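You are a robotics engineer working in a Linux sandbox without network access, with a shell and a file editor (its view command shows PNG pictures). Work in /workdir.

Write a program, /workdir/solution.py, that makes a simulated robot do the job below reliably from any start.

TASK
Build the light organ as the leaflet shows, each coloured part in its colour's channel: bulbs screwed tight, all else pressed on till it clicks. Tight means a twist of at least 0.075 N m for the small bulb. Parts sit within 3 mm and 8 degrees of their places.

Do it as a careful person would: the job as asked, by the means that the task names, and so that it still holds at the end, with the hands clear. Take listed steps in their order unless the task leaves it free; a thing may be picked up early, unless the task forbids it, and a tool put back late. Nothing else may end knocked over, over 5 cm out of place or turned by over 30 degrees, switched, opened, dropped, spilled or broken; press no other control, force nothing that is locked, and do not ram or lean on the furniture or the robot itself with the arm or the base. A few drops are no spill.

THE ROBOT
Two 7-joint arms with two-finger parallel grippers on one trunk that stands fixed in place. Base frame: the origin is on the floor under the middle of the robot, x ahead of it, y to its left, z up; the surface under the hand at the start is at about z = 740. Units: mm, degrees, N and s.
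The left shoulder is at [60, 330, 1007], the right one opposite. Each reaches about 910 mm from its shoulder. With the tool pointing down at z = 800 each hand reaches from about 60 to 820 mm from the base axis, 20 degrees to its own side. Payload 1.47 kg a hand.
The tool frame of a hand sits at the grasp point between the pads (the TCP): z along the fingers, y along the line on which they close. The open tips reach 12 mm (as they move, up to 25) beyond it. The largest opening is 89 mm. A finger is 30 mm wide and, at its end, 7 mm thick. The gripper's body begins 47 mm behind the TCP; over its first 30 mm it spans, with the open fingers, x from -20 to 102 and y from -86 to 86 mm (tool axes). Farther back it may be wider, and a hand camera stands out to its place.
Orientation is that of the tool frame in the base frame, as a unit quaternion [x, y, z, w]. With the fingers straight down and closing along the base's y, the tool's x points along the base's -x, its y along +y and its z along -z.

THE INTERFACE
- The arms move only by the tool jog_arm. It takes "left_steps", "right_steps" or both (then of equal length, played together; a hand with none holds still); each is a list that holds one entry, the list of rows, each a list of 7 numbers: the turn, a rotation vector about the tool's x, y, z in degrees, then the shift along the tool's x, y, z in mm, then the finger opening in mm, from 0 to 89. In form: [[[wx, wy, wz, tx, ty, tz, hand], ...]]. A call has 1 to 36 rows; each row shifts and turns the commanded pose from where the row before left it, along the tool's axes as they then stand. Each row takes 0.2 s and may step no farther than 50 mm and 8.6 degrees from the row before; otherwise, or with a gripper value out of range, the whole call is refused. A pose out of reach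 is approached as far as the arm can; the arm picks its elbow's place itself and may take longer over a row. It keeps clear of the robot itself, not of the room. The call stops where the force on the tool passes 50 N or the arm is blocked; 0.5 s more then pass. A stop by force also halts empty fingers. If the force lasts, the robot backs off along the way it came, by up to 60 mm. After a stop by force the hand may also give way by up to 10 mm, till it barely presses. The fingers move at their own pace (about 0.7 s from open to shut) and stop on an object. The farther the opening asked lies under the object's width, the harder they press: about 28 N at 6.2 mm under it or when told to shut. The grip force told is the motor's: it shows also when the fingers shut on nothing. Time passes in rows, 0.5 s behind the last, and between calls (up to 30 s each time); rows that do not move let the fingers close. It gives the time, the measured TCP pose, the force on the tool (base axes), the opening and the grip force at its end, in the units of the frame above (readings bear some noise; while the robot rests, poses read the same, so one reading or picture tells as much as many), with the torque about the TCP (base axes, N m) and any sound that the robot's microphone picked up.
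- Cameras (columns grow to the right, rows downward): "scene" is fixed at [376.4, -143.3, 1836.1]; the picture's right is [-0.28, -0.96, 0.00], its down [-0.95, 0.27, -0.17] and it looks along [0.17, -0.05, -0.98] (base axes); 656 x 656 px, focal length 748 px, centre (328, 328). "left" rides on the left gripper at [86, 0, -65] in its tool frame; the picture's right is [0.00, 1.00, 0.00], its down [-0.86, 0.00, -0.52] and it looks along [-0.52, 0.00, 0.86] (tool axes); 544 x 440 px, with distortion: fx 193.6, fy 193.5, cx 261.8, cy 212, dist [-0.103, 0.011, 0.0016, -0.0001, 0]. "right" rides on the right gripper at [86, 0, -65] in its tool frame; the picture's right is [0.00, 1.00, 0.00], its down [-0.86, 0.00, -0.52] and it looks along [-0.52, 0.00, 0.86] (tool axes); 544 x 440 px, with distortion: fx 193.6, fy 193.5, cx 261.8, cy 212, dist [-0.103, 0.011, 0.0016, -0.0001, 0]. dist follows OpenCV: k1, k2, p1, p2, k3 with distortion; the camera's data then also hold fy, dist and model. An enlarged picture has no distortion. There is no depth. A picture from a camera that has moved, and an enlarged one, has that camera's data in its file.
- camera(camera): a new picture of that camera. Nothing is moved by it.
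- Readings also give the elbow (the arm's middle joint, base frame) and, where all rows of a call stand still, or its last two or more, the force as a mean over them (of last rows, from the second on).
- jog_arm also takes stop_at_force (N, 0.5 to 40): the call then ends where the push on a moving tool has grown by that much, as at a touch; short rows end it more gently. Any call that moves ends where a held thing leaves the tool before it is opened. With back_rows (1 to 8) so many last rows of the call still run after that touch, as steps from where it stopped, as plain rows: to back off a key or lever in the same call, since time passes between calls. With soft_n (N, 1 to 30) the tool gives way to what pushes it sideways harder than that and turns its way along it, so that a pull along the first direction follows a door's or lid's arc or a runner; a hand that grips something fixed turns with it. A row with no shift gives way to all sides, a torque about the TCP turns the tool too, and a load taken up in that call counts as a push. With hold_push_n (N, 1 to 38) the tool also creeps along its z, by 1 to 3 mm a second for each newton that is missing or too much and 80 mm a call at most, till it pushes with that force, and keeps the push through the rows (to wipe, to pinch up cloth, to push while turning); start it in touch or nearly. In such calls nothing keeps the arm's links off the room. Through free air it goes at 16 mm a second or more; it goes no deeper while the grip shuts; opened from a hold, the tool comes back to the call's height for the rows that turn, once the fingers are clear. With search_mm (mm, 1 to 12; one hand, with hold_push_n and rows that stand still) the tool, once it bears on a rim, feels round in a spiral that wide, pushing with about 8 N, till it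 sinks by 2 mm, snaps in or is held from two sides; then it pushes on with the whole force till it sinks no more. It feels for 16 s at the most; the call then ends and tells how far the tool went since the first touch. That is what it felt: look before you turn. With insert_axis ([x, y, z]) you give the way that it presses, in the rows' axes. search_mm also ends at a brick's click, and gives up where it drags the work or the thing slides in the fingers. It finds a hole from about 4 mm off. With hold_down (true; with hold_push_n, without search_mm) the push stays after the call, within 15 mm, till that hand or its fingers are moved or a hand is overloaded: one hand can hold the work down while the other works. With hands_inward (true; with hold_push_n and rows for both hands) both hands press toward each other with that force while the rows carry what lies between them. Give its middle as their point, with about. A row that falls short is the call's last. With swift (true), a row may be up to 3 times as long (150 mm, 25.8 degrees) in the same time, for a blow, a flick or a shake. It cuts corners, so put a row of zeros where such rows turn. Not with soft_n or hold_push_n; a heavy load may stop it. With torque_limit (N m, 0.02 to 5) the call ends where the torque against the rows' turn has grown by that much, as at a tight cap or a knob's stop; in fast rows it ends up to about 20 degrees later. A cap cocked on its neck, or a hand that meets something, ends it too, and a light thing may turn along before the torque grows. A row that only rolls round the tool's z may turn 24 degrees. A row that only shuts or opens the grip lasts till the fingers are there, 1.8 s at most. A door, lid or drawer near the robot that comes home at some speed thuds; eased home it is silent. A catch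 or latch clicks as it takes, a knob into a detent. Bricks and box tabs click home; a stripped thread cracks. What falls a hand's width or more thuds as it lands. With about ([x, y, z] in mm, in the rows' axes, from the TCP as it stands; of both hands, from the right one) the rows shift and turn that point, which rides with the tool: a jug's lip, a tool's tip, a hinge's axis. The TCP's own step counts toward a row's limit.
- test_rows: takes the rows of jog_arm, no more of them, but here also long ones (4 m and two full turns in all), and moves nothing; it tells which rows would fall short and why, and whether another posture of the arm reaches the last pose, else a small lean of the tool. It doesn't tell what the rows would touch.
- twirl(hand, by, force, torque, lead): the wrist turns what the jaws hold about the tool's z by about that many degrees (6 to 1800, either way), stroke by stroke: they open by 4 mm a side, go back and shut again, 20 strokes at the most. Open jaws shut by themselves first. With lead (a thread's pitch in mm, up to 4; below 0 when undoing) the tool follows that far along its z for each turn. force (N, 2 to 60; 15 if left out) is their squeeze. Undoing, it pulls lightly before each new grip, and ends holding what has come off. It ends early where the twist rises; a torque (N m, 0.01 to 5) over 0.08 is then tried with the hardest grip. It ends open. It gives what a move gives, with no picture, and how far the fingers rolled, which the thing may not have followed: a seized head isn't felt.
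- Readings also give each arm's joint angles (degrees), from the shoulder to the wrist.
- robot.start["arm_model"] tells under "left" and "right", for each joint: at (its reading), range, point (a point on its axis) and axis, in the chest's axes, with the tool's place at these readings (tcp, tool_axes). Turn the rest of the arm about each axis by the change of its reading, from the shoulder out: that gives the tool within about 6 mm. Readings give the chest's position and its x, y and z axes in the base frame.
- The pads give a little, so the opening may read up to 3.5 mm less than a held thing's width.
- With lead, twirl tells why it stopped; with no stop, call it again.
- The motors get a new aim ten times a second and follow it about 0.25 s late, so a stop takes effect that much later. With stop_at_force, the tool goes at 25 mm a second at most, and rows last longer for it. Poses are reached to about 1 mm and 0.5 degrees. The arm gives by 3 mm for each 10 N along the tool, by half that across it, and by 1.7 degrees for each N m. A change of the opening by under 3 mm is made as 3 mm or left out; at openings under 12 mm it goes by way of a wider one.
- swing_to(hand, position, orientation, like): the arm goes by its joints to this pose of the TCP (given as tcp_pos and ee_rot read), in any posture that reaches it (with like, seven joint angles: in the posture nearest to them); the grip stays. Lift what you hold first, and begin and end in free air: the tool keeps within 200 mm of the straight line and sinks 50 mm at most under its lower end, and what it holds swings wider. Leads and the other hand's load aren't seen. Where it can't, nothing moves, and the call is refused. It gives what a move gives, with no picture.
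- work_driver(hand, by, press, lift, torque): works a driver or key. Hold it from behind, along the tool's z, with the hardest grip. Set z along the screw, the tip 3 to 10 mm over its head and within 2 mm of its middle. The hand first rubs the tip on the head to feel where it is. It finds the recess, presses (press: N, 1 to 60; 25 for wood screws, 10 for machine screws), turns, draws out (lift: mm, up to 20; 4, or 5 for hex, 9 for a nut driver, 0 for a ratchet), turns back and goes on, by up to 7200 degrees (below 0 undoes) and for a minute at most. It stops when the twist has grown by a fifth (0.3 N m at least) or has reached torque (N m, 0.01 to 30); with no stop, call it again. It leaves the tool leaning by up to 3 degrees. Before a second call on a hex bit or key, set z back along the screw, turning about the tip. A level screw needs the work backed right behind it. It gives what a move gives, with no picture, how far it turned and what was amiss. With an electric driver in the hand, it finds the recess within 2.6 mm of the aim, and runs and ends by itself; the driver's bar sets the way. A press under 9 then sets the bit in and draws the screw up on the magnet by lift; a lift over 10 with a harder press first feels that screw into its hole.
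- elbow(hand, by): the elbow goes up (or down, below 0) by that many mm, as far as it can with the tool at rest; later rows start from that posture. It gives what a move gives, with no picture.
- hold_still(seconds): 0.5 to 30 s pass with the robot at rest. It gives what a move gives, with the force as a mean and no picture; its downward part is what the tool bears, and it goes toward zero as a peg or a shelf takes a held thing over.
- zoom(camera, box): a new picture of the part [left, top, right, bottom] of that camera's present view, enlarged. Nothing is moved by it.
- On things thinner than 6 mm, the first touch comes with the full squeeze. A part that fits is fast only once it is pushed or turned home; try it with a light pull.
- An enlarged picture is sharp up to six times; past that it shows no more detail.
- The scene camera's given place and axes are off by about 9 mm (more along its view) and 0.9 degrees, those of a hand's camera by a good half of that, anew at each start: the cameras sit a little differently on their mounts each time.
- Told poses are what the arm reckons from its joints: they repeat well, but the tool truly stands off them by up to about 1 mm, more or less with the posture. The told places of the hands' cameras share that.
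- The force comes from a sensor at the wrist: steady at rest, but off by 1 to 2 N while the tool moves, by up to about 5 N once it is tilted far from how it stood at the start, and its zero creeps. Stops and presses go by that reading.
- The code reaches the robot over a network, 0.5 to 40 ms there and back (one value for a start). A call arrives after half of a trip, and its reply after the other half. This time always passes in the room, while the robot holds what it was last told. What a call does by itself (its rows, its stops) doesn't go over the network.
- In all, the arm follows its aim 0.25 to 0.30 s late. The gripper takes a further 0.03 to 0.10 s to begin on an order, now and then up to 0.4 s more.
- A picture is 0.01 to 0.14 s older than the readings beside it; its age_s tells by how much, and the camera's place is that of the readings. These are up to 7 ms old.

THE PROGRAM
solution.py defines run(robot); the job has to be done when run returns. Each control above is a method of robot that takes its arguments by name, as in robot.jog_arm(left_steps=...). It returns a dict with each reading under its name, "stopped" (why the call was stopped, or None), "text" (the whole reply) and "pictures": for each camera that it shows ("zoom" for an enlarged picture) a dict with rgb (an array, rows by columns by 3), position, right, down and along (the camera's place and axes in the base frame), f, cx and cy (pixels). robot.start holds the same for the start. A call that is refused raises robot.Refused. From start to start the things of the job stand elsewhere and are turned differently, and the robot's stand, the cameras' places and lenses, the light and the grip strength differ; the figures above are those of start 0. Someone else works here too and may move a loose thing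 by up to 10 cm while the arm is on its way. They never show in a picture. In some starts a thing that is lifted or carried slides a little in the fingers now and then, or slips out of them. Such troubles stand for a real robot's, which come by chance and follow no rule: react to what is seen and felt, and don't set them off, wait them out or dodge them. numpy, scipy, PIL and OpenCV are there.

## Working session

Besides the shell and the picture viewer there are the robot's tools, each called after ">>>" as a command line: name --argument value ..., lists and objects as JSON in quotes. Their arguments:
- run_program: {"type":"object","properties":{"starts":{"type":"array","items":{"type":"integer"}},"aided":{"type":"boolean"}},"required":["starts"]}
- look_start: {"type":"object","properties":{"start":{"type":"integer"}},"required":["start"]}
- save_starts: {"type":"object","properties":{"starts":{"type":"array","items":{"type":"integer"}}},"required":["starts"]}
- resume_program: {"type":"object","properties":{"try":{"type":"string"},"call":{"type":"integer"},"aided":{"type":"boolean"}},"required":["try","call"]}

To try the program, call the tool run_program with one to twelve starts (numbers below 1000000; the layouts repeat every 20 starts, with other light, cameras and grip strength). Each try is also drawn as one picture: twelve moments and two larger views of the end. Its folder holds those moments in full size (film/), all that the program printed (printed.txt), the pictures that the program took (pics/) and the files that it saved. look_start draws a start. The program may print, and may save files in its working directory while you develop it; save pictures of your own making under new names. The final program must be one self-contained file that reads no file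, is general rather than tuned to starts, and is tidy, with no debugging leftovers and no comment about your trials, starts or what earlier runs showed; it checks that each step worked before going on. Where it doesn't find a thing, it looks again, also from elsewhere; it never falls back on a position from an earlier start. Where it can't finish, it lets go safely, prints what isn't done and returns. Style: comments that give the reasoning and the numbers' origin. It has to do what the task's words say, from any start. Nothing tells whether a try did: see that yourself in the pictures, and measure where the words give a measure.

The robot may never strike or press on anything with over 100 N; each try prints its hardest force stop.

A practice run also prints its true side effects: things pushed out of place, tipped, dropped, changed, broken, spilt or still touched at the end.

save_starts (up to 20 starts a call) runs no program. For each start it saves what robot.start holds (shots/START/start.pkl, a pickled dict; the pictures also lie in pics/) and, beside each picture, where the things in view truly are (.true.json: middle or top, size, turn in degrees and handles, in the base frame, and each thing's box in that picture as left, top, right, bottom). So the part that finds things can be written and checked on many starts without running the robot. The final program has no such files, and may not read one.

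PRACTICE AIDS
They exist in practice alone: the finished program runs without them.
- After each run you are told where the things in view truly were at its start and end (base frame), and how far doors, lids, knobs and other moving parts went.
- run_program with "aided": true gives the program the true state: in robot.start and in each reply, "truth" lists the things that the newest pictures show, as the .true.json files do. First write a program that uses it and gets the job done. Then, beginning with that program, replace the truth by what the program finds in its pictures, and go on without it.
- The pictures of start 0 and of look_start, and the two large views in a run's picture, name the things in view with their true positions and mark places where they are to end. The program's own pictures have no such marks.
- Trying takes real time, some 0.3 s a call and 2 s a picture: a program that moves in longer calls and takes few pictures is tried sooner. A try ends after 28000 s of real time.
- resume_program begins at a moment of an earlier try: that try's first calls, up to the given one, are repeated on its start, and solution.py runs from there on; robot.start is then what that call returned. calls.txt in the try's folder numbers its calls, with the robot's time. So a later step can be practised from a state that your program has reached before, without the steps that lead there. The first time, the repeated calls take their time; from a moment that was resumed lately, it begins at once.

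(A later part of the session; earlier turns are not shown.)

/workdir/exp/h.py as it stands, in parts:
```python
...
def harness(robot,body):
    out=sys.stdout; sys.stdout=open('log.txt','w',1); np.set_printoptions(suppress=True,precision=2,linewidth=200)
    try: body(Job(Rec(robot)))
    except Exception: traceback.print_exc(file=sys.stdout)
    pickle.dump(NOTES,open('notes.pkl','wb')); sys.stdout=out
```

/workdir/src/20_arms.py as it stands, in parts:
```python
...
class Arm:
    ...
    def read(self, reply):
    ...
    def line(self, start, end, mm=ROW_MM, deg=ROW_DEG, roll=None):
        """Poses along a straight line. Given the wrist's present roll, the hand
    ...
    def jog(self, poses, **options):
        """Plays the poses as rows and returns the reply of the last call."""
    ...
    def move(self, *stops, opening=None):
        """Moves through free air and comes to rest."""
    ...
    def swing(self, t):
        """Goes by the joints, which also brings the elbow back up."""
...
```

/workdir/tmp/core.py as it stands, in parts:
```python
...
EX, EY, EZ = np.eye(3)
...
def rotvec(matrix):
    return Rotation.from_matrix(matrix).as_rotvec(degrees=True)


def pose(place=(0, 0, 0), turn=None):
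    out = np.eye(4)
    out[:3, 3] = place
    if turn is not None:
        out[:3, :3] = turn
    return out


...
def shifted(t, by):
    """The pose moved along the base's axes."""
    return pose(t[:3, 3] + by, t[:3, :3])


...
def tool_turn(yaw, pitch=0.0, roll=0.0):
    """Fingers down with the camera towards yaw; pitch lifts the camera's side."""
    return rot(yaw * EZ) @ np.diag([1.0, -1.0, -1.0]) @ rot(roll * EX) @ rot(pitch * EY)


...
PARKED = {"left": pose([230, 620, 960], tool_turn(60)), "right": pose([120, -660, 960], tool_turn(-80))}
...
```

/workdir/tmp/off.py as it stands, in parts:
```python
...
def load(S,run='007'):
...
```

```bash
cd /workdir; grep -v -E "marks|load (left|right) by (left|right) (0\.[6-9]|1\.0)" runs/011_start2/log.txt | cut -c1-110
```

```text
fuse 0 t=44.8 call=34
  fetch right 40 clash 10.0
  board 0.7 [-3.5 -0.9  0.2] 0.07
  load right by right 0.21 [-0.2 -0.  -0.4] [ 0.4  0.  -0.5]
   over [ 0.34 -0.17] 19.6 t=88.4
   touch [ 0.54 -0.32] 17.8 t=89.8
   search [ 0.99 -1.46] 14.2 t=102.9
  press 5.3 15 
  press 2.6 28 snap
  press 2.6 40 snap
  pressed 2.6 snap
fuse 1 t=114.4 call=67
  board 0.7 [-2.5 -0.7  0.2] 1.38
  load right by right 0.16 [0.6 0.  0.2] [ 0.3  0.  -0.3]
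   over [-0.01  0.36] 20.0 t=130.4
   touch [-0.02  2.01] 16.0 t=132.0
   search [-0.14  1.42] 13.9 t=140.0
  press 5.0 15 
  press 2.4 28 snap
  press 2.4 40 snap
  pressed 2.4 snap
fuse 2 t=151.4 call=90
  board 0.69 [ 1.8 -0.5  0.3] 0.19
  load right by right 0.46 [1.5 0.  1.6] [-0.  0.  0.]
   over [-0.09 -0.16] 20.1 t=167.2
   touch [-0.63  0.4 ] 16.0 t=168.7
   search [-0.32 -1.6 ] 13.9 t=185.9
  press 5.0 15 
  press 2.5 28 snap
  press 2.5 40 snap
  pressed 2.5 snap
relay 0 t=197.6 call=113
  fetch left 0 clash 0.0
  load left by right 0.0 [0. 0. 0.] [-0.  0.  0.]
  board 0.52 [-0.9 -0.6 -0.1] -0.61
   over [ 0.44 -0.43] 19.8 t=268.6
   touch [-0.38  0.79] 10.4 t=270.2
   push 10  [-0.38  0.89] 10.3 t=271.8
   push 18  [-0.4   0.78] 10.3 t=273.9
  press 1.7 15 
  press 1.7 28 
  press 0.5 40 snap
  pressed 0.5 snap
relay 1 t=287.7 call=165
  fetch right 10 clash 0.0
  load left by right 0.0 [-0. -0.  0.] [-0.  0. -0.]
  load right by left 0.0 [0. 0. 0.] [ 0.  0. -0.]
  board 0.56 [ 0.  -0.3 -0.2] 0.02
   over [0.28 0.3 ] 18.8 t=364.1
   touch [0.09 0.91] 15.9 t=365.4
   search [-1.6   1.45] 11.0 t=383.0
   push 10  [-1.26  1.74] 11.1 t=384.5
   push 18  [-1.16  1.66] 11.1 t=386.3
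  press 1.8 15 
  press 1.8 28 
  press 1.2 40 snap
  pressed 1.2 snap
relay 2 t=399.6 call=220
  fetch left 20 clash 0.0
  load right by left 0.0 [0. 0. 0.] [-0. -0. -0.]
  board 0.75 [ 0.2 -0.1  0. ] 0.06
   over [0.37 0.01] 18.3 t=486.7
   touch [-1.16  0.87] 14.5 t=488.1
   search [-0.57 -0.42] 11.6 t=503.5
   push 10  [-0.56 -0.22] 11.5 t=504.9
   push 18  [-0.56 -0.12] 11.5 t=506.7
  press 1.8 15 
  press 1.8 28 
  press 0.6 40 snap
  pressed 0.6 snap
fader cap 0 t=520.1 call=277
  board 0.57 [-1.9 -2.3 -0. ] -0.2
   over [-0.26  0.14] 29.5 t=541.4
   touch [0.01 0.54] 18.9 t=543.4
   push 10  [0.08 0.61] 18.9 t=545.0
   push 18  [0.01 0.57] 18.9 t=547.0
  press 1.7 15 
  press 1.8 28 
  press 0.6 40 snap
  pressed 0.6 snap
fader cap 1 t=560.5 call=304
  SETBACK it is not where it was t=566.3 call=306
fader cap 1 t=585.0 call=324
  fetch right 0 clash 0.0
  board 0.76 [ 0.3 -1.1  0. ] 0.05
   over [-0.47 -0.46] 28.7 t=648.7
   touch [-0.42  0.7 ] 19.1 t=650.8
   push 10  [-0.42  0.7 ] 19.1 t=652.3
   push 18  [-0.69  0.71] 19.1 t=654.4
  press 1.6 15 
  press 1.6 28 
  press 0.4 40 snap
  pressed 0.4 snap
fader cap 2 t=668.0 call=367
  board 0.52 [-0.6  0.7  0.1] -0.08
   over [-0.45 -0.59] 29.5 t=694.3
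   touch [ 0.49 -0.33] 26.6 t=695.6
   search [-1.97  3.09] 19.3 t=699.7
   push 10  [-1.77  3.19] 19.2 t=701.1
   push 18 snap [-1.87  2.84] 17.8 t=702.9
bulb 0 t=705.9 call=391
  load right by right 0.42 [ 1.  -0.3  0.9] [ 0.5  1.2 -0. ]
  board 0.66 [-0.8 -0.1  0.4] 0.09
  load right by right 0.47 [-0.2  0.2 -0. ] [-0.3  0.1  0. ]
   over [-0.86 -0.37] 49.3 t=752.6
   touch [-0.71  0.64] 44.6 t=754.2
   search [-1.05  0.72] 35.9 t=762.8
  twirl 27.6 838.0 the twist at the wrist rose to the torque asked for 
bulb 1 t=827.6 call=423
  fetch right 0 clash 0.0
  load right by right 0.43 [ 0.9 -0.3  0.8] [ 0.6  1.3 -0. ]
  board 0.62 [-0.4 -0.1  0.3] 0.26
  load right by right 0.38 [0.1 0.  0. ] [ 0.2  0.6 -0. ]
   over [ 0.12 -0.02] 48.8 t=884.7
   touch [-0.56  1.86] 42.6 t=886.4
  twirl 43.0 1080.0 None 
  twirl 42.3 132.0 the twist at the wrist rose to the torque asked for 
bulb 2 t=978.7 call=462
  fetch right 0 clash 0.0
  load right by right 0.46 [ 1.  -0.1  0.8] [ 0.1  0.9 -0. ]
  board 0.58 [-2.  -1.6  0.2] -1.43
  load right by right 0.5 [ 0.1  0.  -0. ] [ 0.1  1.  -0. ]
   over [-0.19  0.24] 49.5 t=1046.5
   touch [-0.94  1.35] 36.0 t=1048.9
  twirl 30.3 859.0 the twist at the wrist rose to the torque asked for 
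filter card 0 t=1112.4 call=503
  fetch right 0 clash 0.0
  SETBACK the fingers closed to 0.0 mm instead of 44 t=1120.5 call=508
filter card 0 t=1136.4 call=526
  fetch right 0 clash 0.0
  board 0.4 [-0.4 -0.9  0. ] 0.05
   over [0.46 0.3 ] 36.7 t=1208.5
   touch [-0.76  1.17] 30.2 t=1210.3
   push 10  [-0.82  1.21] 28.7 t=1212.1
   push 18  [-0.82  1.21] 26.9 t=1214.5
  press 4.9 15 
  press 5.1 28 
  press 4.8 40 
  pressed 5.0 
  NO SNAP
filter card 1 t=1232.2 call=575
  fetch right 0 clash 0.0
  board 0.57 [ 0.3  0.4 -0.1] -0.02
   over [-0.32  0.29] 37.0 t=1296.1
   touch [-0.59  1.14] 29.2 t=1298.0
   push 10  [-0.49  1.24] 27.5 t=1300.0
   push 18 snap [-0.59  1.34] 22.9 t=1302.4
filter card 2 t=1306.2 call=617
  fetch right 0 clash 0.0
  load right by left 0.49 [ 1.4  0.  -6.6] [ 0.   0.7 -0. ]
  load right by right 0.41 [-0.  0. -0.] [-0. -0. -0.]
  board 0.66 [0.7 0.  0.1] -0.02
  load right by right 0.41 [0. 0. 0.] [-0.  0.  0.]
   over [0.75 0.93] 37.7 t=1369.0
   touch [0.64 1.23] 36.5 t=1370.1
   search [0.14 0.59] 35.0 t=1387.3
  SETBACK it did not go in t=1387.3 call=655
filter card 2 t=1411.8 call=677
  board 0.7 [ 0.5 -0.9  0. ] 0.06
   over [ 0.13 -0.16] 36.9 t=1449.6
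   touch [-0.96  0.74] 29.3 t=1451.4
   push 10  [-0.54  0.36] 28.0 t=1453.3
   push 18  [-0.78  1.15] 26.4 t=1455.6
  press 4.6 15 
  press 4.3 28 
  press 3.7 40 
  pressed 3.4 
  NO SNAP
dome 0 t=1472.8 call=712
  fetch right 0 clash 0.0
  board 0.42 [-1.7  0.3  0.4] -0.2
   over [ 0.23 -0.07] 41.0 t=1547.3
   touch [-0.19  1.14] 36.8 t=1548.9
   search [-1.89  0.9 ] 33.1 t=1566.5
   push 10 snap [-0.83  0.62] 31.5 t=1568.2
dome 1 t=1571.1 call=756
  fetch right 0 clash 0.0
  load left by right 0.46 [-0.1 -1.   0.6] [ 0.1 -1.9 -0. ]
  load right by right 0.32 [ 1.  -0.2  1.3] [ 0.5  0.8 -0. ]
  board 0.4 [ 0.3 -0.3  0.1] 0.1
   over [-0.28 -0.45] 41.3 t=1641.7
   touch [0.23 0.42] 34.8 t=1643.5
   push 10  [0.31 0.87] 34.7 t=1645.4
   push 18  [-0.34  0.76] 34.4 t=1647.8
  press 1.8 15 
  press 1.8 28 
  press 0.7 40 snap
  pressed 0.7 snap
dome 2 t=1662.1 call=805
  fetch right 0 clash 0.0
  board 0.35 [0.4 0.1 0. ] -0.03
   over [-0.38 -0.09] 40.8 t=1734.0
   touch [-0.79  0.47] 33.2 t=1735.6
   push 10  [-0.57  0.88] 33.2 t=1737.2
   push 18 snap [-1.01  1.48] 31.8 t=1739.4
```

```bash
cd /workdir; grep -v -E "marks|load (left|right) by (left|right) (0\.[6-9]|1\.0)| over |  board 0.[4-9]" runs/011_start3/log.txt | cut -c1-110
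```

```text
fuse 0 t=44.1 call=34
  load right by right 0.51 [0.6 0.  0.6] [-0.3 -0.   0.3]
   touch [-0.6   0.45] 16.7 t=73.8
   search [ 1.2 -1.2] 13.0 t=91.0
  press 3.9 15 
  press 1.8 28 snap
  press 1.8 40 snap
  pressed 1.8 snap
fuse 1 t=102.1 call=57
  load right by right 0.52 [ 1.4 -0.   1.4] [ 0.1 -0.  -0.1]
   touch [-0.16  1.57] 15.1 t=119.6
   search [ 0.95 -1.21] 13.1 t=132.1
  press 4.3 15 
  press 2.0 28 snap
  press 2.0 40 snap
  pressed 2.0 snap
fuse 2 t=143.1 call=80
  load right by right 0.56 [1.6 0.  1.5] [ 0. -0. -0.]
   touch [-0.34  0.  ] 15.8 t=159.1
   search [-0.79  0.26] 12.4 t=167.6
relay 0 t=170.5 call=98
  load left by right 0.0 [0. 0. 0.] [ 0. -0. -0.]
  load right by left 0.0 [0. 0. 0.] [ 0. -0.  0.]
  load right by right 0.0 [0. 0. 0.] [0. 0. 0.]
   touch [-0.19  0.92] 16.9 t=222.5
   search [-3.71  2.62] 12.7 t=234.2
   push 10  [-3.79  2.59] 12.2 t=235.9
   push 18 snap [-3.54  2.09] 11.0 t=238.1
relay 1 t=240.9 call=133
  load left by right 0.0 [ 0.  0. -0.] [ 0. -0. -0.]
   touch [-0.9   0.38] 13.9 t=298.8
   search [0.33 0.5 ] 11.2 t=310.1
   push 10  [0.36 0.89] 11.2 t=311.6
   push 18  [0.37 0.99] 11.2 t=313.5
  press 1.1 15 
  press 1.1 28 
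  press 1.2 40 
  pressed 0.0 snap
relay 2 t=330.1 call=178
  SETBACK the left arm fell short by 3 mm: None t=341.4 call=182
relay 2 t=356.9 call=200
  load left by right 0.0 [ 0.  0. -0.] [-0. -0.  0.]
   touch [0.55 0.09] 16.1 t=422.2
   search [-0.92 -1.78] 11.7 t=433.9
   push 10  [-0.51 -1.19] 11.6 t=435.5
   push 18  [-0.61 -1.19] 11.6 t=437.4
  press 1.2 15 
  press 1.2 28 
  press 1.3 40 
  pressed 1.2 
  NO SNAP
fader cap 0 t=454.5 call=245
  SETBACK the right arm fell short by 14 mm: None t=460.0 call=246
fader cap 0 t=478.5 call=264
  [265 jog_arm t=487.6] stopped in row 23 (right hand): the force on the tool passed its limit at 50 N (the re
  SETBACK the right arm fell short by 10 mm: stopped in row 23 (right hand): the force on the tool passed its 
fader cap 0 t=503.4 call=283
  SETBACK the right arm fell short by 6 mm: None t=512.9 call=284
fader cap 0 t=530.3 call=302
  fetch right 40 clash 131.0
  SETBACK the right arm fell short by 8 mm: None t=541.3 call=305
fader cap 1 t=560.3 call=323
  fetch right 10 clash 0.0
  load right by right 0.0 [0. 0. 0.] [ 0.  0. -0.]
   touch [-0.82  0.09] 18.6 t=609.4
   push 10  [-0.76  0.09] 18.5 t=611.0
   push 18 snap [-0.52  0.14] 17.3 t=612.9
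fader cap 2 t=615.7 call=354
  load right by right 0.0 [0. 0. 0.] [-0. -0.  0.]
   touch [0.2 0.3] 18.4 t=639.8
   push 10  [0.21 0.5 ] 18.4 t=641.2
   push 18  [0.21 0.5 ] 18.4 t=643.0
  press 1.1 15 
  press 1.0 28 
  press 0.1 40 snap
  pressed 0.1 snap
bulb 0 t=655.4 call=381
  load right by right 0.48 [ 0.8 -0.2  0.8] [ 0.3  0.8 -0. ]
  load right by right 0.37 [0.  0.1 0.1] [-0.2  0.4 -0. ]
   touch [-0.83  1.88] 43.5 t=704.2
  twirl 38.0 990.0 the twist at the wrist rose to the torque asked for 
bulb 1 t=775.6 call=412
  fetch right 20 clash 0.0
  SETBACK the left arm fell short by 4 mm: None t=801.1 call=424
bulb 1 t=816.4 call=442
  load right by right 0.5 [ 0.3 -0.2  0.4] [ 0.4  0.8 -0. ]
  load right by right 0.52 [0.  0.  0.1] [ 0.2  0.6 -0. ]
   touch [-0.59  1.39] 45.2 t=862.0
   search [-0.86  2.27] 36.8 t=864.6
  twirl 31.4 850.0 the twist at the wrist rose to the torque asked for 
bulb 2 t=926.0 call=473
  load right by right 0.51 [ 0.2 -0.2  0.2] [ 0.5  1.1 -0. ]
  load right by right 0.41 [ 0.4 -0.   0.1] [ 0.2  0.8 -0. ]
   touch [-0.13  0.76] 45.4 t=972.3
   search [-0.07  1.7 ] 36.6 t=974.7
  twirl 31.2 860.0 the twist at the wrist rose to the torque asked for 
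filter card 0 t=1037.8 call=505
  fetch right 0 clash 0.0
   touch [-1.3   1.05] 32.5 t=1099.5
   search [-2.27  1.79] 25.5 t=1111.3
   push 10  [-2.27  1.89] 25.5 t=1112.8
   push 18 snap [-2.02  1.85] 23.7 t=1115.0
filter card 1 t=1117.8 call=548
  fetch right 0 clash 0.0
  SETBACK the left arm fell short by 3 mm: None t=1165.4 call=568
filter card 1 t=1196.7 call=589
   touch [-1.2   1.04] 30.6 t=1246.3
   push 10  [-1.36  1.1 ] 28.5 t=1248.1
   push 18  [-1.27  0.6 ] 25.6 t=1250.4
  press 2.0 15 
  press 1.7 28 
  press 1.6 40 
  pressed 0.8 snap
filter card 2 t=1268.0 call=627
  fetch right 0 clash 0.0
   touch [0.67 1.31] 30.1 t=1335.7
   push 10  [0.77 1.2 ] 28.8 t=1337.6
   push 18 snap [ 0.88 -0.54] 24.2 t=1340.1
dome 0 t=1343.4 call=669
  fetch right 0 clash 0.0
   touch [-0.5   1.45] 34.1 t=1408.3
   push 10  [-0.54  1.55] 34.1 t=1410.2
   push 18  [-0.5   1.86] 34.0 t=1412.8
  press 1.0 15 
  press 1.3 28 
  press 1.1 40 
  [716 jog_arm t=1427.7] stopped in row 11 (right hand): the force on the tool passed its limit at 52 N (the r
  pressed 1.0 snap
dome 1 t=1429.2 call=718
  fetch right 0 clash 0.0
  load left by right 0.43 [-1.8 -0.8 -0.3] [ 0.  -0.5 -0. ]
  load right by right 0.34 [-0.   0.1  0.6] [0.3 0.1 0. ]
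   touch [0.19 1.1 ] 34.7 t=1498.3
   push 10  [0.05 1.32] 34.6 t=1500.2
   push 18  [-0.12  1.59] 34.2 t=1502.5
  press 1.3 15 
  press 1.3 28 
  press 0.1 40 snap
  pressed 0.1 snap
dome 2 t=1516.7 call=766
  fetch right 0 clash 0.0
  board 0.39 [-0.2  0.1 -0.4] 0.08
   touch [-0.18  1.52] 33.8 t=1584.6
   push 10  [-0.22  1.67] 33.8 t=1586.2
   push 18 snap [-0.42  2.13] 32.2 t=1588.4
```

```bash
cd /workdir; ls -la --time-style=full-iso runs/011_start0/{n000.jpg,log.txt,calls.txt,film.png} runs/011_start2/{n000.jpg,log.txt} runs/011_start3/{n000.jpg,log.txt} solution.py; du -sh runs/011_start0; df -h /workdir | tail -1; cat tmp/off.py; python3 - <<'E'
import json,glob,numpy as np
for S in range(20):
    f=glob.glob(f'shots/{S}/**/*scene*.true.json',recursive=True)[0]
    T=json.load(open(f))
    T=T if isinstance(T,list) else T.get('things',T)
    out=[]
    for t in T:
        c=np.array(t.get('centre',t.get('top',[0,0,0])))
        if any(k in t['name'] for k in ('fuse','relay','cap','bulb','card','dome')):
            d=min(np.hypot(*(c[:2]-[60,330])),np.hypot(*(c[:2]-[60,-330])))
            if d>690: out.append((t['name'][:14],c[:2].round().astype(int).tolist(),int(d)))
    print(S,out)
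E
```

```text
-rw-r--r-- 1 agent agent   16034 1970-01-01 00:00:00.000000000 +0000 runs/011_start0/calls.txt
-rw-r--r-- 1 agent agent 1161918 1970-01-01 00:00:00.000000000 +0000 runs/011_start0/film.png
-rw-r--r-- 1 agent agent    9007 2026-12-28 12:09:10.571643363 +0000 runs/011_start0/log.txt
-rw-r--r-- 1 agent agent   30658 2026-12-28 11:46:51.563703497 +0000 runs/011_start0/n000.jpg
-rw-r--r-- 1 agent agent    9660 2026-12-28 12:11:37.648801099 +0000 runs/011_start2/log.txt
-rw-r--r-- 1 agent agent   30136 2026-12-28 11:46:50.462576451 +0000 runs/011_start2/n000.jpg
-rw-r--r-- 1 agent agent    9428 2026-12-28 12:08:23.331645485 +0000 runs/011_start3/log.txt
-rw-r--r-- 1 agent agent   34078 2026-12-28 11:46:52.123703471 +0000 runs/011_start3/n000.jpg
-rw-r--r-- 1 agent agent   72474 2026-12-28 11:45:36.751536889 +0000 solution.py
100M	runs/011_start0
/dev/vda        252G  2.5G   79G   4% /
import sys,pickle,json,time
sys.path.insert(0,'/workdir/tmp')
from core import *
from PIL import Image
class FakeRobot:
    def __init__(s,start): s.start=start
def load(S,run='007'):
    st=pickle.load(open(f'/workdir/shots/{S%20}/start.pkl','rb'))
    r=FakeRobot(st); L,R=Arm(r,'left'),Arm(r,'right')
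    cams={'scene':Camera(r,'scene'),'left':Camera(r,'left',L),'right':Camera(r,'right',R)}
    pics,b,el,er=pickle.load(open(f'/workdir/runs/{run}_start{S}/pics.pkl','rb'))
    cams['left'].error=el; cams['right'].error=er
    views=[(tag,View(p,cams[c],None if c=='scene' else camera_frame(p)@inv(cams[c].mount))) for tag,c,p in pics]
    truth={}
    for c in ('scene','left','right'):
        for t in json.load(open(f'/workdir/shots/{S%20}/pics/000_{c}.true.json'))['things']: truth[(t['name'],tuple(t['centre']))]=t
    return cams,views,b,list(truth.values()),(L,R)
def save(rgb,name,flip=False):
    a=np.clip(rgb,0,255).astype(np.uint8)
    if flip: a=a[::-1,::-1]
    Image.fromarray(a).save('/workdir/tmp/'+name)
def scene_cal(cams,views,b):
    v=[v for t,v in views if t=='sboard'][0]
    b0,sh=fit_board(v,spot_board([v],b[:2,3]-40,b[:2,3]+40))
    return v,b0,sh
STARTS=[0,1,2,3,4,5,6,7,9,12,13,18]
def load_cal(S):
    cams,views,b,truth,arms=load(S)
    v,b0,sh=scene_cal(cams,views,b)
    cams['scene'].error=inv(v.told)@b@inv(b0)@v.told
    e,tr=fit_camera(v,b); cams['scene'].error=e
    return cams,views,b,truth,arms
def crop(views,c,r,n=160):
    best=None
    for v in views:
        p=v.project(np.array(c,float)); m=np.minimum(p,v.size-p).min()
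        if best is None or m>best[0]: best=(m,v,p)
    m,v,p=best
    k=r/v.mm_per_pixel(np.array(c,float))
    u=np.linspace(-k,k,n); P=np.stack(np.meshgrid(u,u),-1)+p
    return cv2.remap(v.rgb,P[...,0].astype(np.float32),P[...,1].astype(np.float32),cv2.INTER_CUBIC)
def tile(ims,cols):
    while len(ims)%cols: ims.append(ims[0]*0)
    return np.vstack([np.hstack(ims[i:i+cols]) for i in range(0,len(ims),cols)])
KN={'cartridge fuse':FUSE,'lamp relay':RELAY,'fader cap':CAP,'small bulb':BULB,'filter card':CARD,'lamp dome':DOME}
def kind_of(t):
    for k,v in KN.items():
        if t['name'].endswith(k): return v,(t['name'].split()[0] if t['name'].split()[0] in COLOURS else None)
    return None,None
def best_view(views,c):
    return max(views,key=lambda v:np.minimum(v.project(c),v.size-v.project(c)).min())
def draw(v,part,n=160,r=None,hidden=None):
    p=v.project(part.centre); k=(r or part.kind.radius*1.35)/v.mm_per_pixel(part.centre)
    u=np.linspace(-k,k,n); P=np.stack(np.meshgrid(u,u),-1)+p
    im=cv2.remap(v.rgb,P[...,0].astype(np.float32),P[...,1].astype(np.float32),cv2.INTER_CUBIC)*1.2
    for pts,_ in part.kind.pieces:
        pl,px,nn=outline(v,apply(part.pose,pts),part.kind.radius/12)
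        h=np.zeros(len(pl),bool) if hidden is None else hidden(v,pl)
        for q,hh in zip((px-p+k)/(2*k)*(n-1),h): cv2.circle(im,(int(round(q[0])),int(round(q[1]))),0,(0,255,255) if hh else (255,0,255),-1)
    cv2.putText(im,f"{part.score:.2f}",(2,12),0,0.45,(255,255,255))
    return im
0 [('cartridge fuse', [765, -236], 711), ('red fader cap', [791, -313], 731), ('lamp relay', [768, 53], 760), ('small bulb', [741, -34], 742), ('yellow lamp do', [761, -404], 704)]
1 [('red fader cap', [783, -489], 740), ('small bulb', [766, -370], 707), ('yellow filter ', [645, -728], 707), ('yellow lamp do', [758, -613], 753)]
2 [('red filter car', [759, -412], 703), ('lamp relay', [773, 77], 756), ('lamp relay', [769, -205], 719), ('yellow fader c', [770, -323], 710)]
3 [('red fader cap', [870, -506], 828), ('yellow fader c', [774, -484], 730)]
4 [('red filter car', [758, -184], 713), ('lamp relay', [835, 39], 827), ('small bulb', [778, -253], 722), ('cartridge fuse', [719, -99], 698), ('yellow lamp do', [718, -613], 716)]
5 [('cartridge fuse', [773, -73], 757), ('yellow lamp do', [764, -345], 704), ('cartridge fuse', [712, -31], 717)]
6 [('red fader cap', [787, -511], 749), ('yellow filter ', [767, -377], 708), ('lamp relay', [703, 21], 713)]
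7 [('small bulb', [772, -58], 762), ('small bulb', [750, 6], 762), ('yellow lamp do', [740, -511], 703), ('cartridge fuse', [775, 84], 756)]
8 [('small bulb', [745, -110], 719), ('small bulb', [775, 51], 767), ('blue filter ca', [771, -245], 716), ('lamp relay', [736, -171], 694)]
9 [('lamp relay', [716, -6], 731), ('yellow lamp do', [812, -508], 772), ('lamp relay', [735, -63], 725)]
10 [('small bulb', [771, 30], 771), ('red lamp dome', [726, -607], 721), ('small bulb', [723, -54], 718), ('cartridge fuse', [769, -366], 709)]
11 [('cartridge fuse', [738, -28], 742), ('small bulb', [715, 38], 717), ('small bulb', [765, -122], 735), ('lamp relay', [777, -216], 726)]
12 [('yellow fader c', [740, -458], 691), ('small bulb', [763, -185], 717), ('blue filter ca', [752, -400], 695)]
13 [('small bulb', [735, -152], 698), ('red lamp dome', [819, -576], 797), ('cartridge fuse', [776, 0], 788), ('yellow fader c', [752, -239], 697), ('small bulb', [764, -338], 704)]
14 [('red lamp dome', [706, -618], 707), ('cartridge fuse', [726, -136], 693), ('yellow fader c', [740, -474], 695), ('small bulb', [798, -10], 804)]
15 [('red filter car', [757, -205], 708), ('cartridge fuse', [768, -112], 740), ('lamp relay', [749, -269], 691)]
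16 [('lamp relay', [775, 54], 766), ('red lamp dome', [783, -561], 759), ('yellow filter ', [742, -216], 691), ('blue filter ca', [744, -109], 718)]
17 [('cartridge fuse', [730, 53], 725), ('lamp relay', [777, -45], 771), ('red fader cap', [779, -394], 721), ('red lamp dome', [763, -242], 708), ('yellow filter ', [775, -334], 715), ('lamp relay', [719, 5], 734), ('small bulb', [765, -124], 734)]
18 [('lamp relay', [733, 25], 738), ('yellow filter ', [757, -643], 764), ('yellow fader c', [691, -657], 710), ('lamp relay', [739, -164], 698)]
19 [('small bulb', [738, -62], 729), ('yellow fader c', [762, -500], 722), ('blue filter ca', [781, -570], 759), ('lamp relay', [787, -219], 735)]
```

View /workdir/runs/011_start3/film.png

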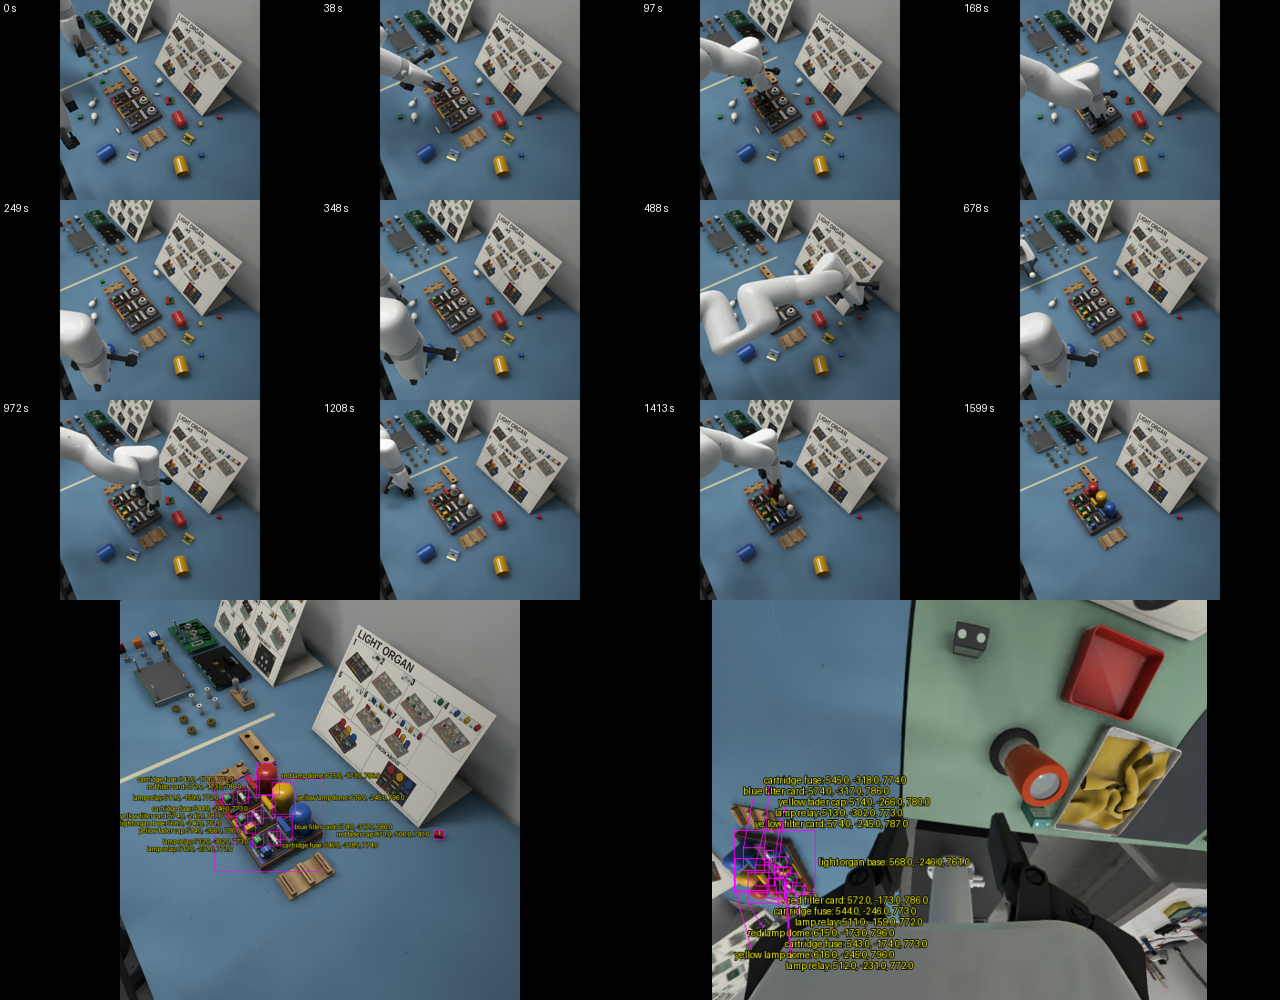

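```bash
cd /workdir; cat tmp/mont.py; cat > tmp/notes.py <<'E'
import sys,pickle,cv2,numpy as np
sys.path.insert(0,'/workdir/tmp')
def load(run): return pickle.load(open(f'/workdir/runs/{run}/notes.pkl','rb'))
def rgb(n): return cv2.imdecode(n['rgb'],1)
if __name__=='__main__':
    for run in sys.argv[1:]:
        print(run,' '.join(f"{i}:{n['n']}{n['tag'][:2]}{n['kind'][-4:]}" for i,n in enumerate(load(run)) if n['tag']=='done' or n['score']==0))
E
python3 tmp/notes.py 011_start0 011_start2 011_start3
```

```text
import sys
from PIL import Image
# usage: mont.py out cols scale files...
o=sys.argv[1];c=int(sys.argv[2]);sc=float(sys.argv[3]);fs=sys.argv[4:]
ims=[Image.open(f).convert('RGB') for f in fs]
ims=[i.resize((int(i.width*sc),int(i.height*sc)),Image.LANCZOS) if sc!=1 else i for i in ims]
w=max(i.width for i in ims);h=max(i.height for i in ims)
im=Image.new('RGB',(w*c,h*((len(ims)+c-1)//c)))
for k,i in enumerate(ims): im.paste(i,((k%c)*w,(k//c)*h))
im.save(o)
011_start0 2:58dofuse 5:83dofuse 10:118dofuse 14:133loelay 18:162doelay 21:174loelay 22:181loelay 25:203doelay 34:258doelay 39:293do cap 44:322do cap 48:349do cap 55:390dobulb 63:461dobulb 69:491dobulb 76:552docard 83:600docard 90:641docard 97:701dodome 104:749dodome 112:812dodome
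011_start2 3:67dofuse 6:90dofuse 9:113dofuse 14:137loelay 18:165doelay 24:191loelay 25:198loelay 28:220doelay 34:255loelay 37:277doelay 41:304do cap 49:367do cap 54:391do cap 60:423dobulb 67:462dobulb 74:503dobulb 82:575docard 89:617docard 101:712docard 108:756dodome 115:805dodome 122:848dodome
011_start3 2:57dofuse 5:80dofuse 8:98dofuse 11:110loelay 12:117loelay 14:122loelay 15:133doelay 19:148loelay 23:178doelay 28:215loelay 32:245doelay 37:344lo cap 38:354do cap 41:365lo cap 42:381do cap 48:412dobulb 55:473dobulb 61:505dobulb 68:548docard 77:627docard 84:669docard 91:718dodome 98:766dodome 105:808dodome
```

```bash
cd /workdir; python3 - <<'E'
import sys; sys.path.insert(0,'tmp')
from notes import *
ims=[]
for run,idx in (('011_start0',[1,4,5,2]),('011_start2',[82,89,101,14])):
    N=load(run)
    for i in idx:
        im=rgb(N[i]); print(im.shape); ims.append(cv2.resize(im,(400,400),interpolation=cv2.INTER_AREA))
im=np.vstack([np.hstack(ims[:4]),np.hstack(ims[4:])])
cv2.imwrite('tmp/a.png',np.clip(im[...,::-1]*1.2,0,255))
E
```

```text
(442, 544, 3)
(442, 544, 3)
(442, 544, 3)
(442, 544, 3)
(442, 544, 3)
(442, 544, 3)
(442, 544, 3)
(442, 544, 3)[ WARN:0@0.106] global loadsave.cpp:1063 imwrite_ Unsupported depth image for selected encoder is fallbacked to CV_8U.
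```

View /workdir/tmp/a.png

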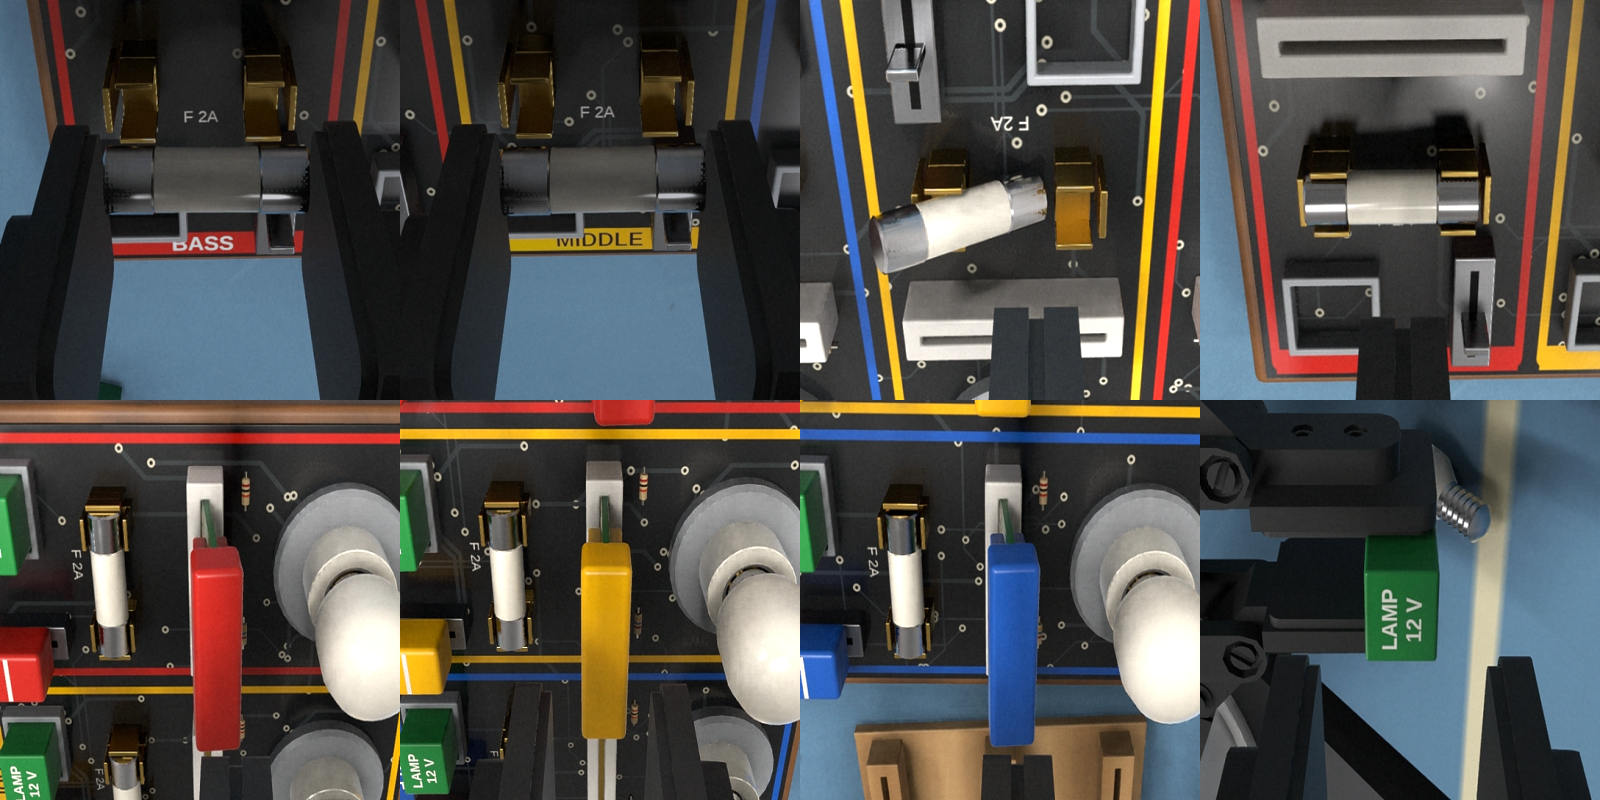

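```bash
cd /workdir; cat build.py; cat > exp/e2.py <<'E'
def body(job):
    R=job.right
    def err(goal): 
        return np.r_[R.pose[:3,3]-goal[:3,3], rotvec(R.pose[:3,:3]@goal[:3,:3].T)]
    job.left.swing(PARKED['left'])
    for P,yaw in (((540,-250,900),0),((600,-170,900),90)):
        g=pose(P,tool_turn(yaw)); R.swing(shifted(g,60*EZ)); R.move(g); print('start',P,yaw,err(g),R.joints)
        R.read(job.robot.hold_still(seconds=2)); print('hold',err(g))
        def series(tag,step,n,**o):
            out=[]
            for i in range(n):
                R.jog([shifted(R.told,step)],**o); out.append(err(R.told))
            out=np.array(out); print(tag); print('  x',out[:,0].round(1)); print('  y',out[:,1].round(1)); print('  z',out[:,2].round(1)); print('  r',out[-1,3:])
        series('down1',-EZ,8); series('down1 sf',-EZ,8,stop_at_force=4)
        series('x+',0.3*EX,10); series('x-',-0.3*EX,10); series('y+',0.3*EY,10); series('y-',-0.3*EY,10)
        series('down1',-EZ,6); series('up1',EZ,6); series('down5',-5*EZ,4); series('up5',5*EZ,4)
        for k in range(3):
            R.jog(R.line(R.told,shifted(R.told,-14*EZ),2),stop_at_force=4); print('feel',err(R.told))
            R.move(shifted(R.told,14*EZ)); print('back',err(R.told))
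def run(robot): harness(robot,body)
E
python3 build.py exp/h.py exp/e2.py
```

```text
import sys,glob
src=''.join(open(f).read() for f in sorted(glob.glob('/workdir/src/*.py')))
open('/workdir/tmp/core.py','w').write(src)
for x in sys.argv[1:]: src+='\n\n'+open(x).read()
open('/workdir/solution.py','w').write(src.rstrip()+'\n')
compile(src,'solution.py','exec')
```

>>> run_program --starts '[0]'

```text
start 0: the program ran to its end; ended at 155 s after 171 calls; force stops 0; side effects: none; picture: runs/012_start0/film.png
truly, at the start (base frame, mm): light organ base middle [400.0, -249.0, 761.0], turned -162.0 degrees; red filter card middle [398.0, -439.0, 745.0], turned -60.0 degrees; cartridge fuse middle [765.0, -236.0, 745.0], turned 71.0 degrees; lamp relay middle [461.0, -52.0, 748.0], turned 87.0 degrees; red fader cap middle [791.0, -313.0, 747.0], turned -89.0 degrees; small bulb middle [690.0, -128.0, 753.0], turned -99.0 degrees; red lamp dome middle [617.0, -291.0, 765.0], turned -44.0 degrees; yellow filter card middle [704.0, -197.0, 745.0], turned 173.0 degrees; cartridge fuse middle [533.0, 45.0, 745.0], turned -134.0 degrees; lamp relay middle [768.0, 53.0, 748.0], turned 80.0 degrees; yellow fader cap middle [476.0, -493.0, 747.0], turned 161.0 degrees; small bulb middle [741.0, -34.0, 753.0], turned -108.0 degrees; yellow lamp dome middle [761.0, -404.0, 765.0], turned -56.0 degrees; blue filter card middle [704.0, -272.0, 745.0], turned 36.0 degrees; cartridge fuse middle [595.0, 6.0, 745.0], turned -84.0 degrees; lamp relay middle [385.0, 81.0, 748.0], turned -157.0 degrees
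truly, at the end (base frame, mm): light organ base middle [400.0, -249.0, 761.0], turned -162.0 degrees; red filter card middle [398.0, -439.0, 745.0], turned -60.0 degrees; cartridge fuse middle [765.0, -236.0, 745.0], turned 71.0 degrees; lamp relay middle [461.0, -52.0, 748.0], turned 87.0 degrees; red fader cap middle [791.0, -313.0, 747.0], turned -89.0 degrees; small bulb middle [690.0, -128.0, 753.0], turned -99.0 degrees; red lamp dome middle [617.0, -291.0, 765.0], turned -44.0 degrees; yellow filter card middle [704.0, -197.0, 745.0], turned 173.0 degrees; cartridge fuse middle [533.0, 45.0, 745.0], turned -134.0 degrees; lamp relay middle [768.0, 53.0, 748.0], turned 80.0 degrees; yellow fader cap middle [476.0, -493.0, 747.0], turned 161.0 degrees; small bulb middle [741.0, -34.0, 753.0], turned -108.0 degrees; yellow lamp dome middle [761.0, -404.0, 765.0], turned -56.0 degrees; blue filter card middle [704.0, -272.0, 745.0], turned 36.0 degrees; cartridge fuse middle [595.0, 6.0, 745.0], turned -84.0 degrees; lamp relay middle [385.0, 81.0, 748.0], turned -157.0 degrees
```

```bash
cd /workdir; cat runs/012_start0/log.txt
```

```text
start (540, -250, 900) 0 [-0.5   0.   -0.1  -0.11  0.11 -0.23] [  8.9   7.5   0.7 119.4  -0.2  53.2   9.9]
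hold [-0.4   0.1   0.2  -0.11  0.11 -0.23]
down1
  x [-0.6 -0.2 -0.3 -0.2 -0.4 -0.4 -0.1  0.1]
  y [-0.1 -0.1  0.1  0.  -0.2  0.   0.   0. ]
  z [ 0.  -0.2 -0.1 -0.2 -0.4 -0.4 -0.2 -0.5]
  r [-0.11  0.11 -0.23]
down1 sf
  x [-0.3 -0.1 -0.4 -0.3  0.  -0.1 -0.2 -0.1]
  y [ 0.  -0.3  0.  -0.1  0.1 -0.1 -0.2 -0.2]
  z [-0.6 -0.2 -0.1 -0.3  0.  -0.5 -0.4 -0.4]
  r [-0.11  0.11 -0.23]
x+
  x [-0.2 -0.6  0.2 -0.1 -0.4  0.5  0.2 -0.1 -0.4  0.1]
  y [-0.1 -0.2 -0.1  0.   0.   0.6  0.5  0.5  0.5  0. ]
  z [0.  0.  0.  0.  0.1 0.  0.  0.  0.  0.1]
  r [-0.11  0.11 -0.23]
x-
  x [ 0.3 -0.2  0.2  0.5  0.8  0.   0.1  0.3 -0.3  0. ]
  y [ 0.   0.4  0.3  0.3  0.3  0.7 -0.5 -0.4 -0.2 -0.2]
  z [ 0.  -0.2 -0.1 -0.1 -0.1 -0.2  0.   0.   0.   0. ]
  r [-0.11  0.11 -0.23]
y+
  x [ 0.   0.   0.   0.   0.   0.5  0.5 -0.4 -0.2 -0.2]
  y [-0.5  0.4 -0.1 -0.4 -0.7  0.2 -0.2 -0.2  0.4 -0. ]
  z [ 0.  -0.2 -0.2 -0.1 -0.1 -0.1 -0.1 -0.1 -0.1 -0.1]
  r [-0.11  0.11 -0.23]
y-
  x [-0.2 -0.2 -0.4 -0.5 -0.5  0.1  0.1  0.1  0.1 -0.1]
  y [ 0.3  0.6 -0.3  0.2  0.5 -0.5 -0.   0.3  0.6 -0.2]
  z [-0.1 -0.1 -0.1 -0.1 -0.1 -0.1 -0.1  0.  -0.1 -0.4]
  r [-0.11  0.11 -0.23]
down1
  x [-0.2  0.   0.   0.  -0.2 -0.1]
  y [-0.1 -0.1 -0.1  0.   0.  -0.1]
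  z [-0.2 -0.2 -0.3 -0.2 -0.2 -0.2]
  r [-0.11  0.11 -0.23]
up1
  x [0.2 0.  0.1 0.2 0.  0. ]
  y [-0.4 -0.3 -0.1 -0.3 -0.3 -0.1]
  z [ 0.  -0.1 -0.2  0.1  0.   0.3]
  r [-0.11  0.11 -0.23]
down5
  x [-0.3 -0.3  0.1  0. ]
  y [0.4 0.2 0.6 0.2]
  z [ 0.  -0.4  0.  -0.5]
  r [-0.11  0.11 -0.23]
up5
  x [ 0.2  0.1 -0.1 -0.5]
  y [0.3 0.3 0.2 0.1]
  z [ 0.3  0.4 -0.4  0.1]
  r [-0.11  0.11 -0.23]
feel [ 0.1   0.2  -0.1  -0.11  0.11 -0.23]
back [ 0.2  -0.4   0.   -0.11  0.11 -0.23]
feel [-0.1   0.1  -0.2  -0.11  0.11 -0.23]
back [ 0.1   0.   -0.2  -0.11  0.11 -0.23]
feel [ 0.1   0.2  -0.2  -0.11  0.11 -0.23]
back [-0.3   0.1  -0.4  -0.11  0.11 -0.23]
start (600, -170, 900) 90 [ 0.   -0.3  -0.4   0.16 -0.    0.  ] [ 15.5  21.2   1.1 100.6  -0.4  58.2 -73.3]
hold [ 0.   -0.3  -0.2   0.16 -0.    0.  ]
down1
  x [ 0.1 -0.1  0.   0.  -0.1  0.2 -0.1  0.1]
  y [-0.6 -0.5 -0.3 -0.3 -0.3 -0.5 -0.2 -0.3]
  z [-0.2 -0.1 -0.2 -0.4  0.4 -0.3 -0.3 -0.5]
  r [ 0.16 -0.    0.  ]
down1 sf
  x [ 0.1 -0.1  0.1 -0.1  0.1 -0.2  0.1  0.2]
  y [-0.3 -0.2 -0.3 -0.4 -0.4 -0.3 -0.4 -0.3]
  z [ 0.5  0.5 -0.3 -0.4  0.2  0.4 -0.2 -0.6]
  r [ 0.16 -0.    0.  ]
x+
  x [-0.1 -0.4  0.6  0.2 -0.1 -0.4  0.3 -0.1 -0.4  0.1]
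  y [-0.3 -0.3  0.6  0.5  0.5  0.5  0.   0.1  0.1 -0.3]
  z [-0.5 -0.5 -0.1 -0.2 -0.2 -0.2 -0.2 -0.2 -0.2 -0.2]
  r [ 0.16 -0.    0.  ]
x-
  x [-0.1  0.   0.3  0.6 -0.2  0.2  0.5 -0.6 -0.3  0. ]
  y [-0.1  0.1  0.1  0.1  0.5  0.4  0.4 -0.6 -0.6 -0.6]
  z [-0.2 -0.2 -0.2 -0.2 -0.3 -0.3 -0.3 -0.2 -0.1 -0.1]
  r [ 0.16 -0.    0.  ]
y+
  x [ 0.   0.4  0.4  0.4 -0.4 -0.3 -0.3  0.   0.   0. ]
  y [-0.9 -0.  -0.4 -0.7  0.5 -0.  -0.3  0.4 -0.  -0.2]
  z [-0.1 -0.3 -0.3 -0.3 -0.1 -0.1 -0.1  0.  -0.1 -0.1]
  r [ 0.16 -0.    0.  ]
y-
  x [ 0.   0.  -0.3 -0.3 -0.3 -0.3 -0.7  0.5  0.5  0.1]
  y [ 0.1  0.3 -0.3  0.1  0.4  0.7 -0.2 -0.   0.4 -0.3]
  z [-0.1 -0.1 -0.2 -0.1 -0.2 -0.2 -0.3 -0.1 -0.3 -0.2]
  r [ 0.16 -0.    0.  ]
down1
  x [ 0.   0.1  0.2  0.2 -0.1  0. ]
  y [-0.5 -0.3 -0.6 -0.6 -0.4 -0.6]
  z [ 0.  -0.2 -0.5  0.6 -0.2 -0.4]
  r [ 0.16 -0.    0.  ]
up1
  x [ 0.   0.  -0.1  0.3  0.2  0.2]
  y [-0.4 -0.5 -0.3 -0.4 -0.6 -0.3]
  z [-0.4 -0.1 -0.1  0.1  0.1  0.4]
  r [ 0.16 -0.    0.  ]
down5
  x [-0.6 -0.1  0.2  0.2]
  y [0.1 0.2 0.2 0.3]
  z [ 0.   0.1  0.1 -0.2]
  r [ 0.16 -0.    0.  ]
up5
  x [-0.3 -0.5  0.3  0.2]
  y [ 0.1  0.  -0.1 -0.3]
  z [-0.3  0.  -0.1  0.4]
  r [ 0.08 -0.08  0.  ]
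feel [ 0.1  -0.2   0.1   0.16 -0.    0.  ]
back [ 0.2  -0.1   0.    0.08 -0.08  0.  ]
feel [ 0.5   0.1  -0.6   0.16 -0.    0.  ]
back [-0.1   0.5   0.5   0.08 -0.08  0.  ]
feel [ 0.1   0.2   0.2   0.16 -0.    0.  ]
back [ 0.4  -0.2  -0.1   0.16 -0.    0.  ]
```

```bash
cd /workdir; sed -n '400,404p' runs/011_start0/calls.txt; sed -n '244,250p;264,268p;283,286p;302,307p' runs/011_start3/calls.txt | cut -c1-200; ls runs/011_start3 runs/011_start3/pics | grep -v '^n[0-9]' | head -20; cat runs/011_start3/printed.txt | head
```

```text
400 774.7 s jog_arm
401 778.8 s jog_arm
402 783.0 s jog_arm
403 784.4 s jog_arm
404 786.2 s jog_arm
244 454.5 s jog_arm
245 454.5 s zoom
246 460.0 s jog_arm
247 462.1 s jog_arm
248 463.8 s jog_arm
249 465.1 s jog_arm
250 466.9 s jog_arm
264 478.8 s zoom
265 487.6 s jog_arm
266 489.0 s jog_arm
267 490.7 s jog_arm
268 492.0 s jog_arm
283 503.7 s zoom
284 512.9 s jog_arm
285 515.0 s jog_arm
286 516.7 s jog_arm
302 530.6 s zoom
303 539.7 s jog_arm
304 539.7 s zoom
305 541.3 s jog_arm
306 543.4 s jog_arm
307 545.1 s jog_arm
runs/011_start3:
calls.txt
film
film.png
log.txt
notes.pkl
pics
printed.txt
solution.py

runs/011_start3/pics:
000_left.json
000_left.png
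000_right.json
000_right.png
000_scene.json
000_scene.png
004_zoom.json
004_zoom.png
005_zoom.json
```

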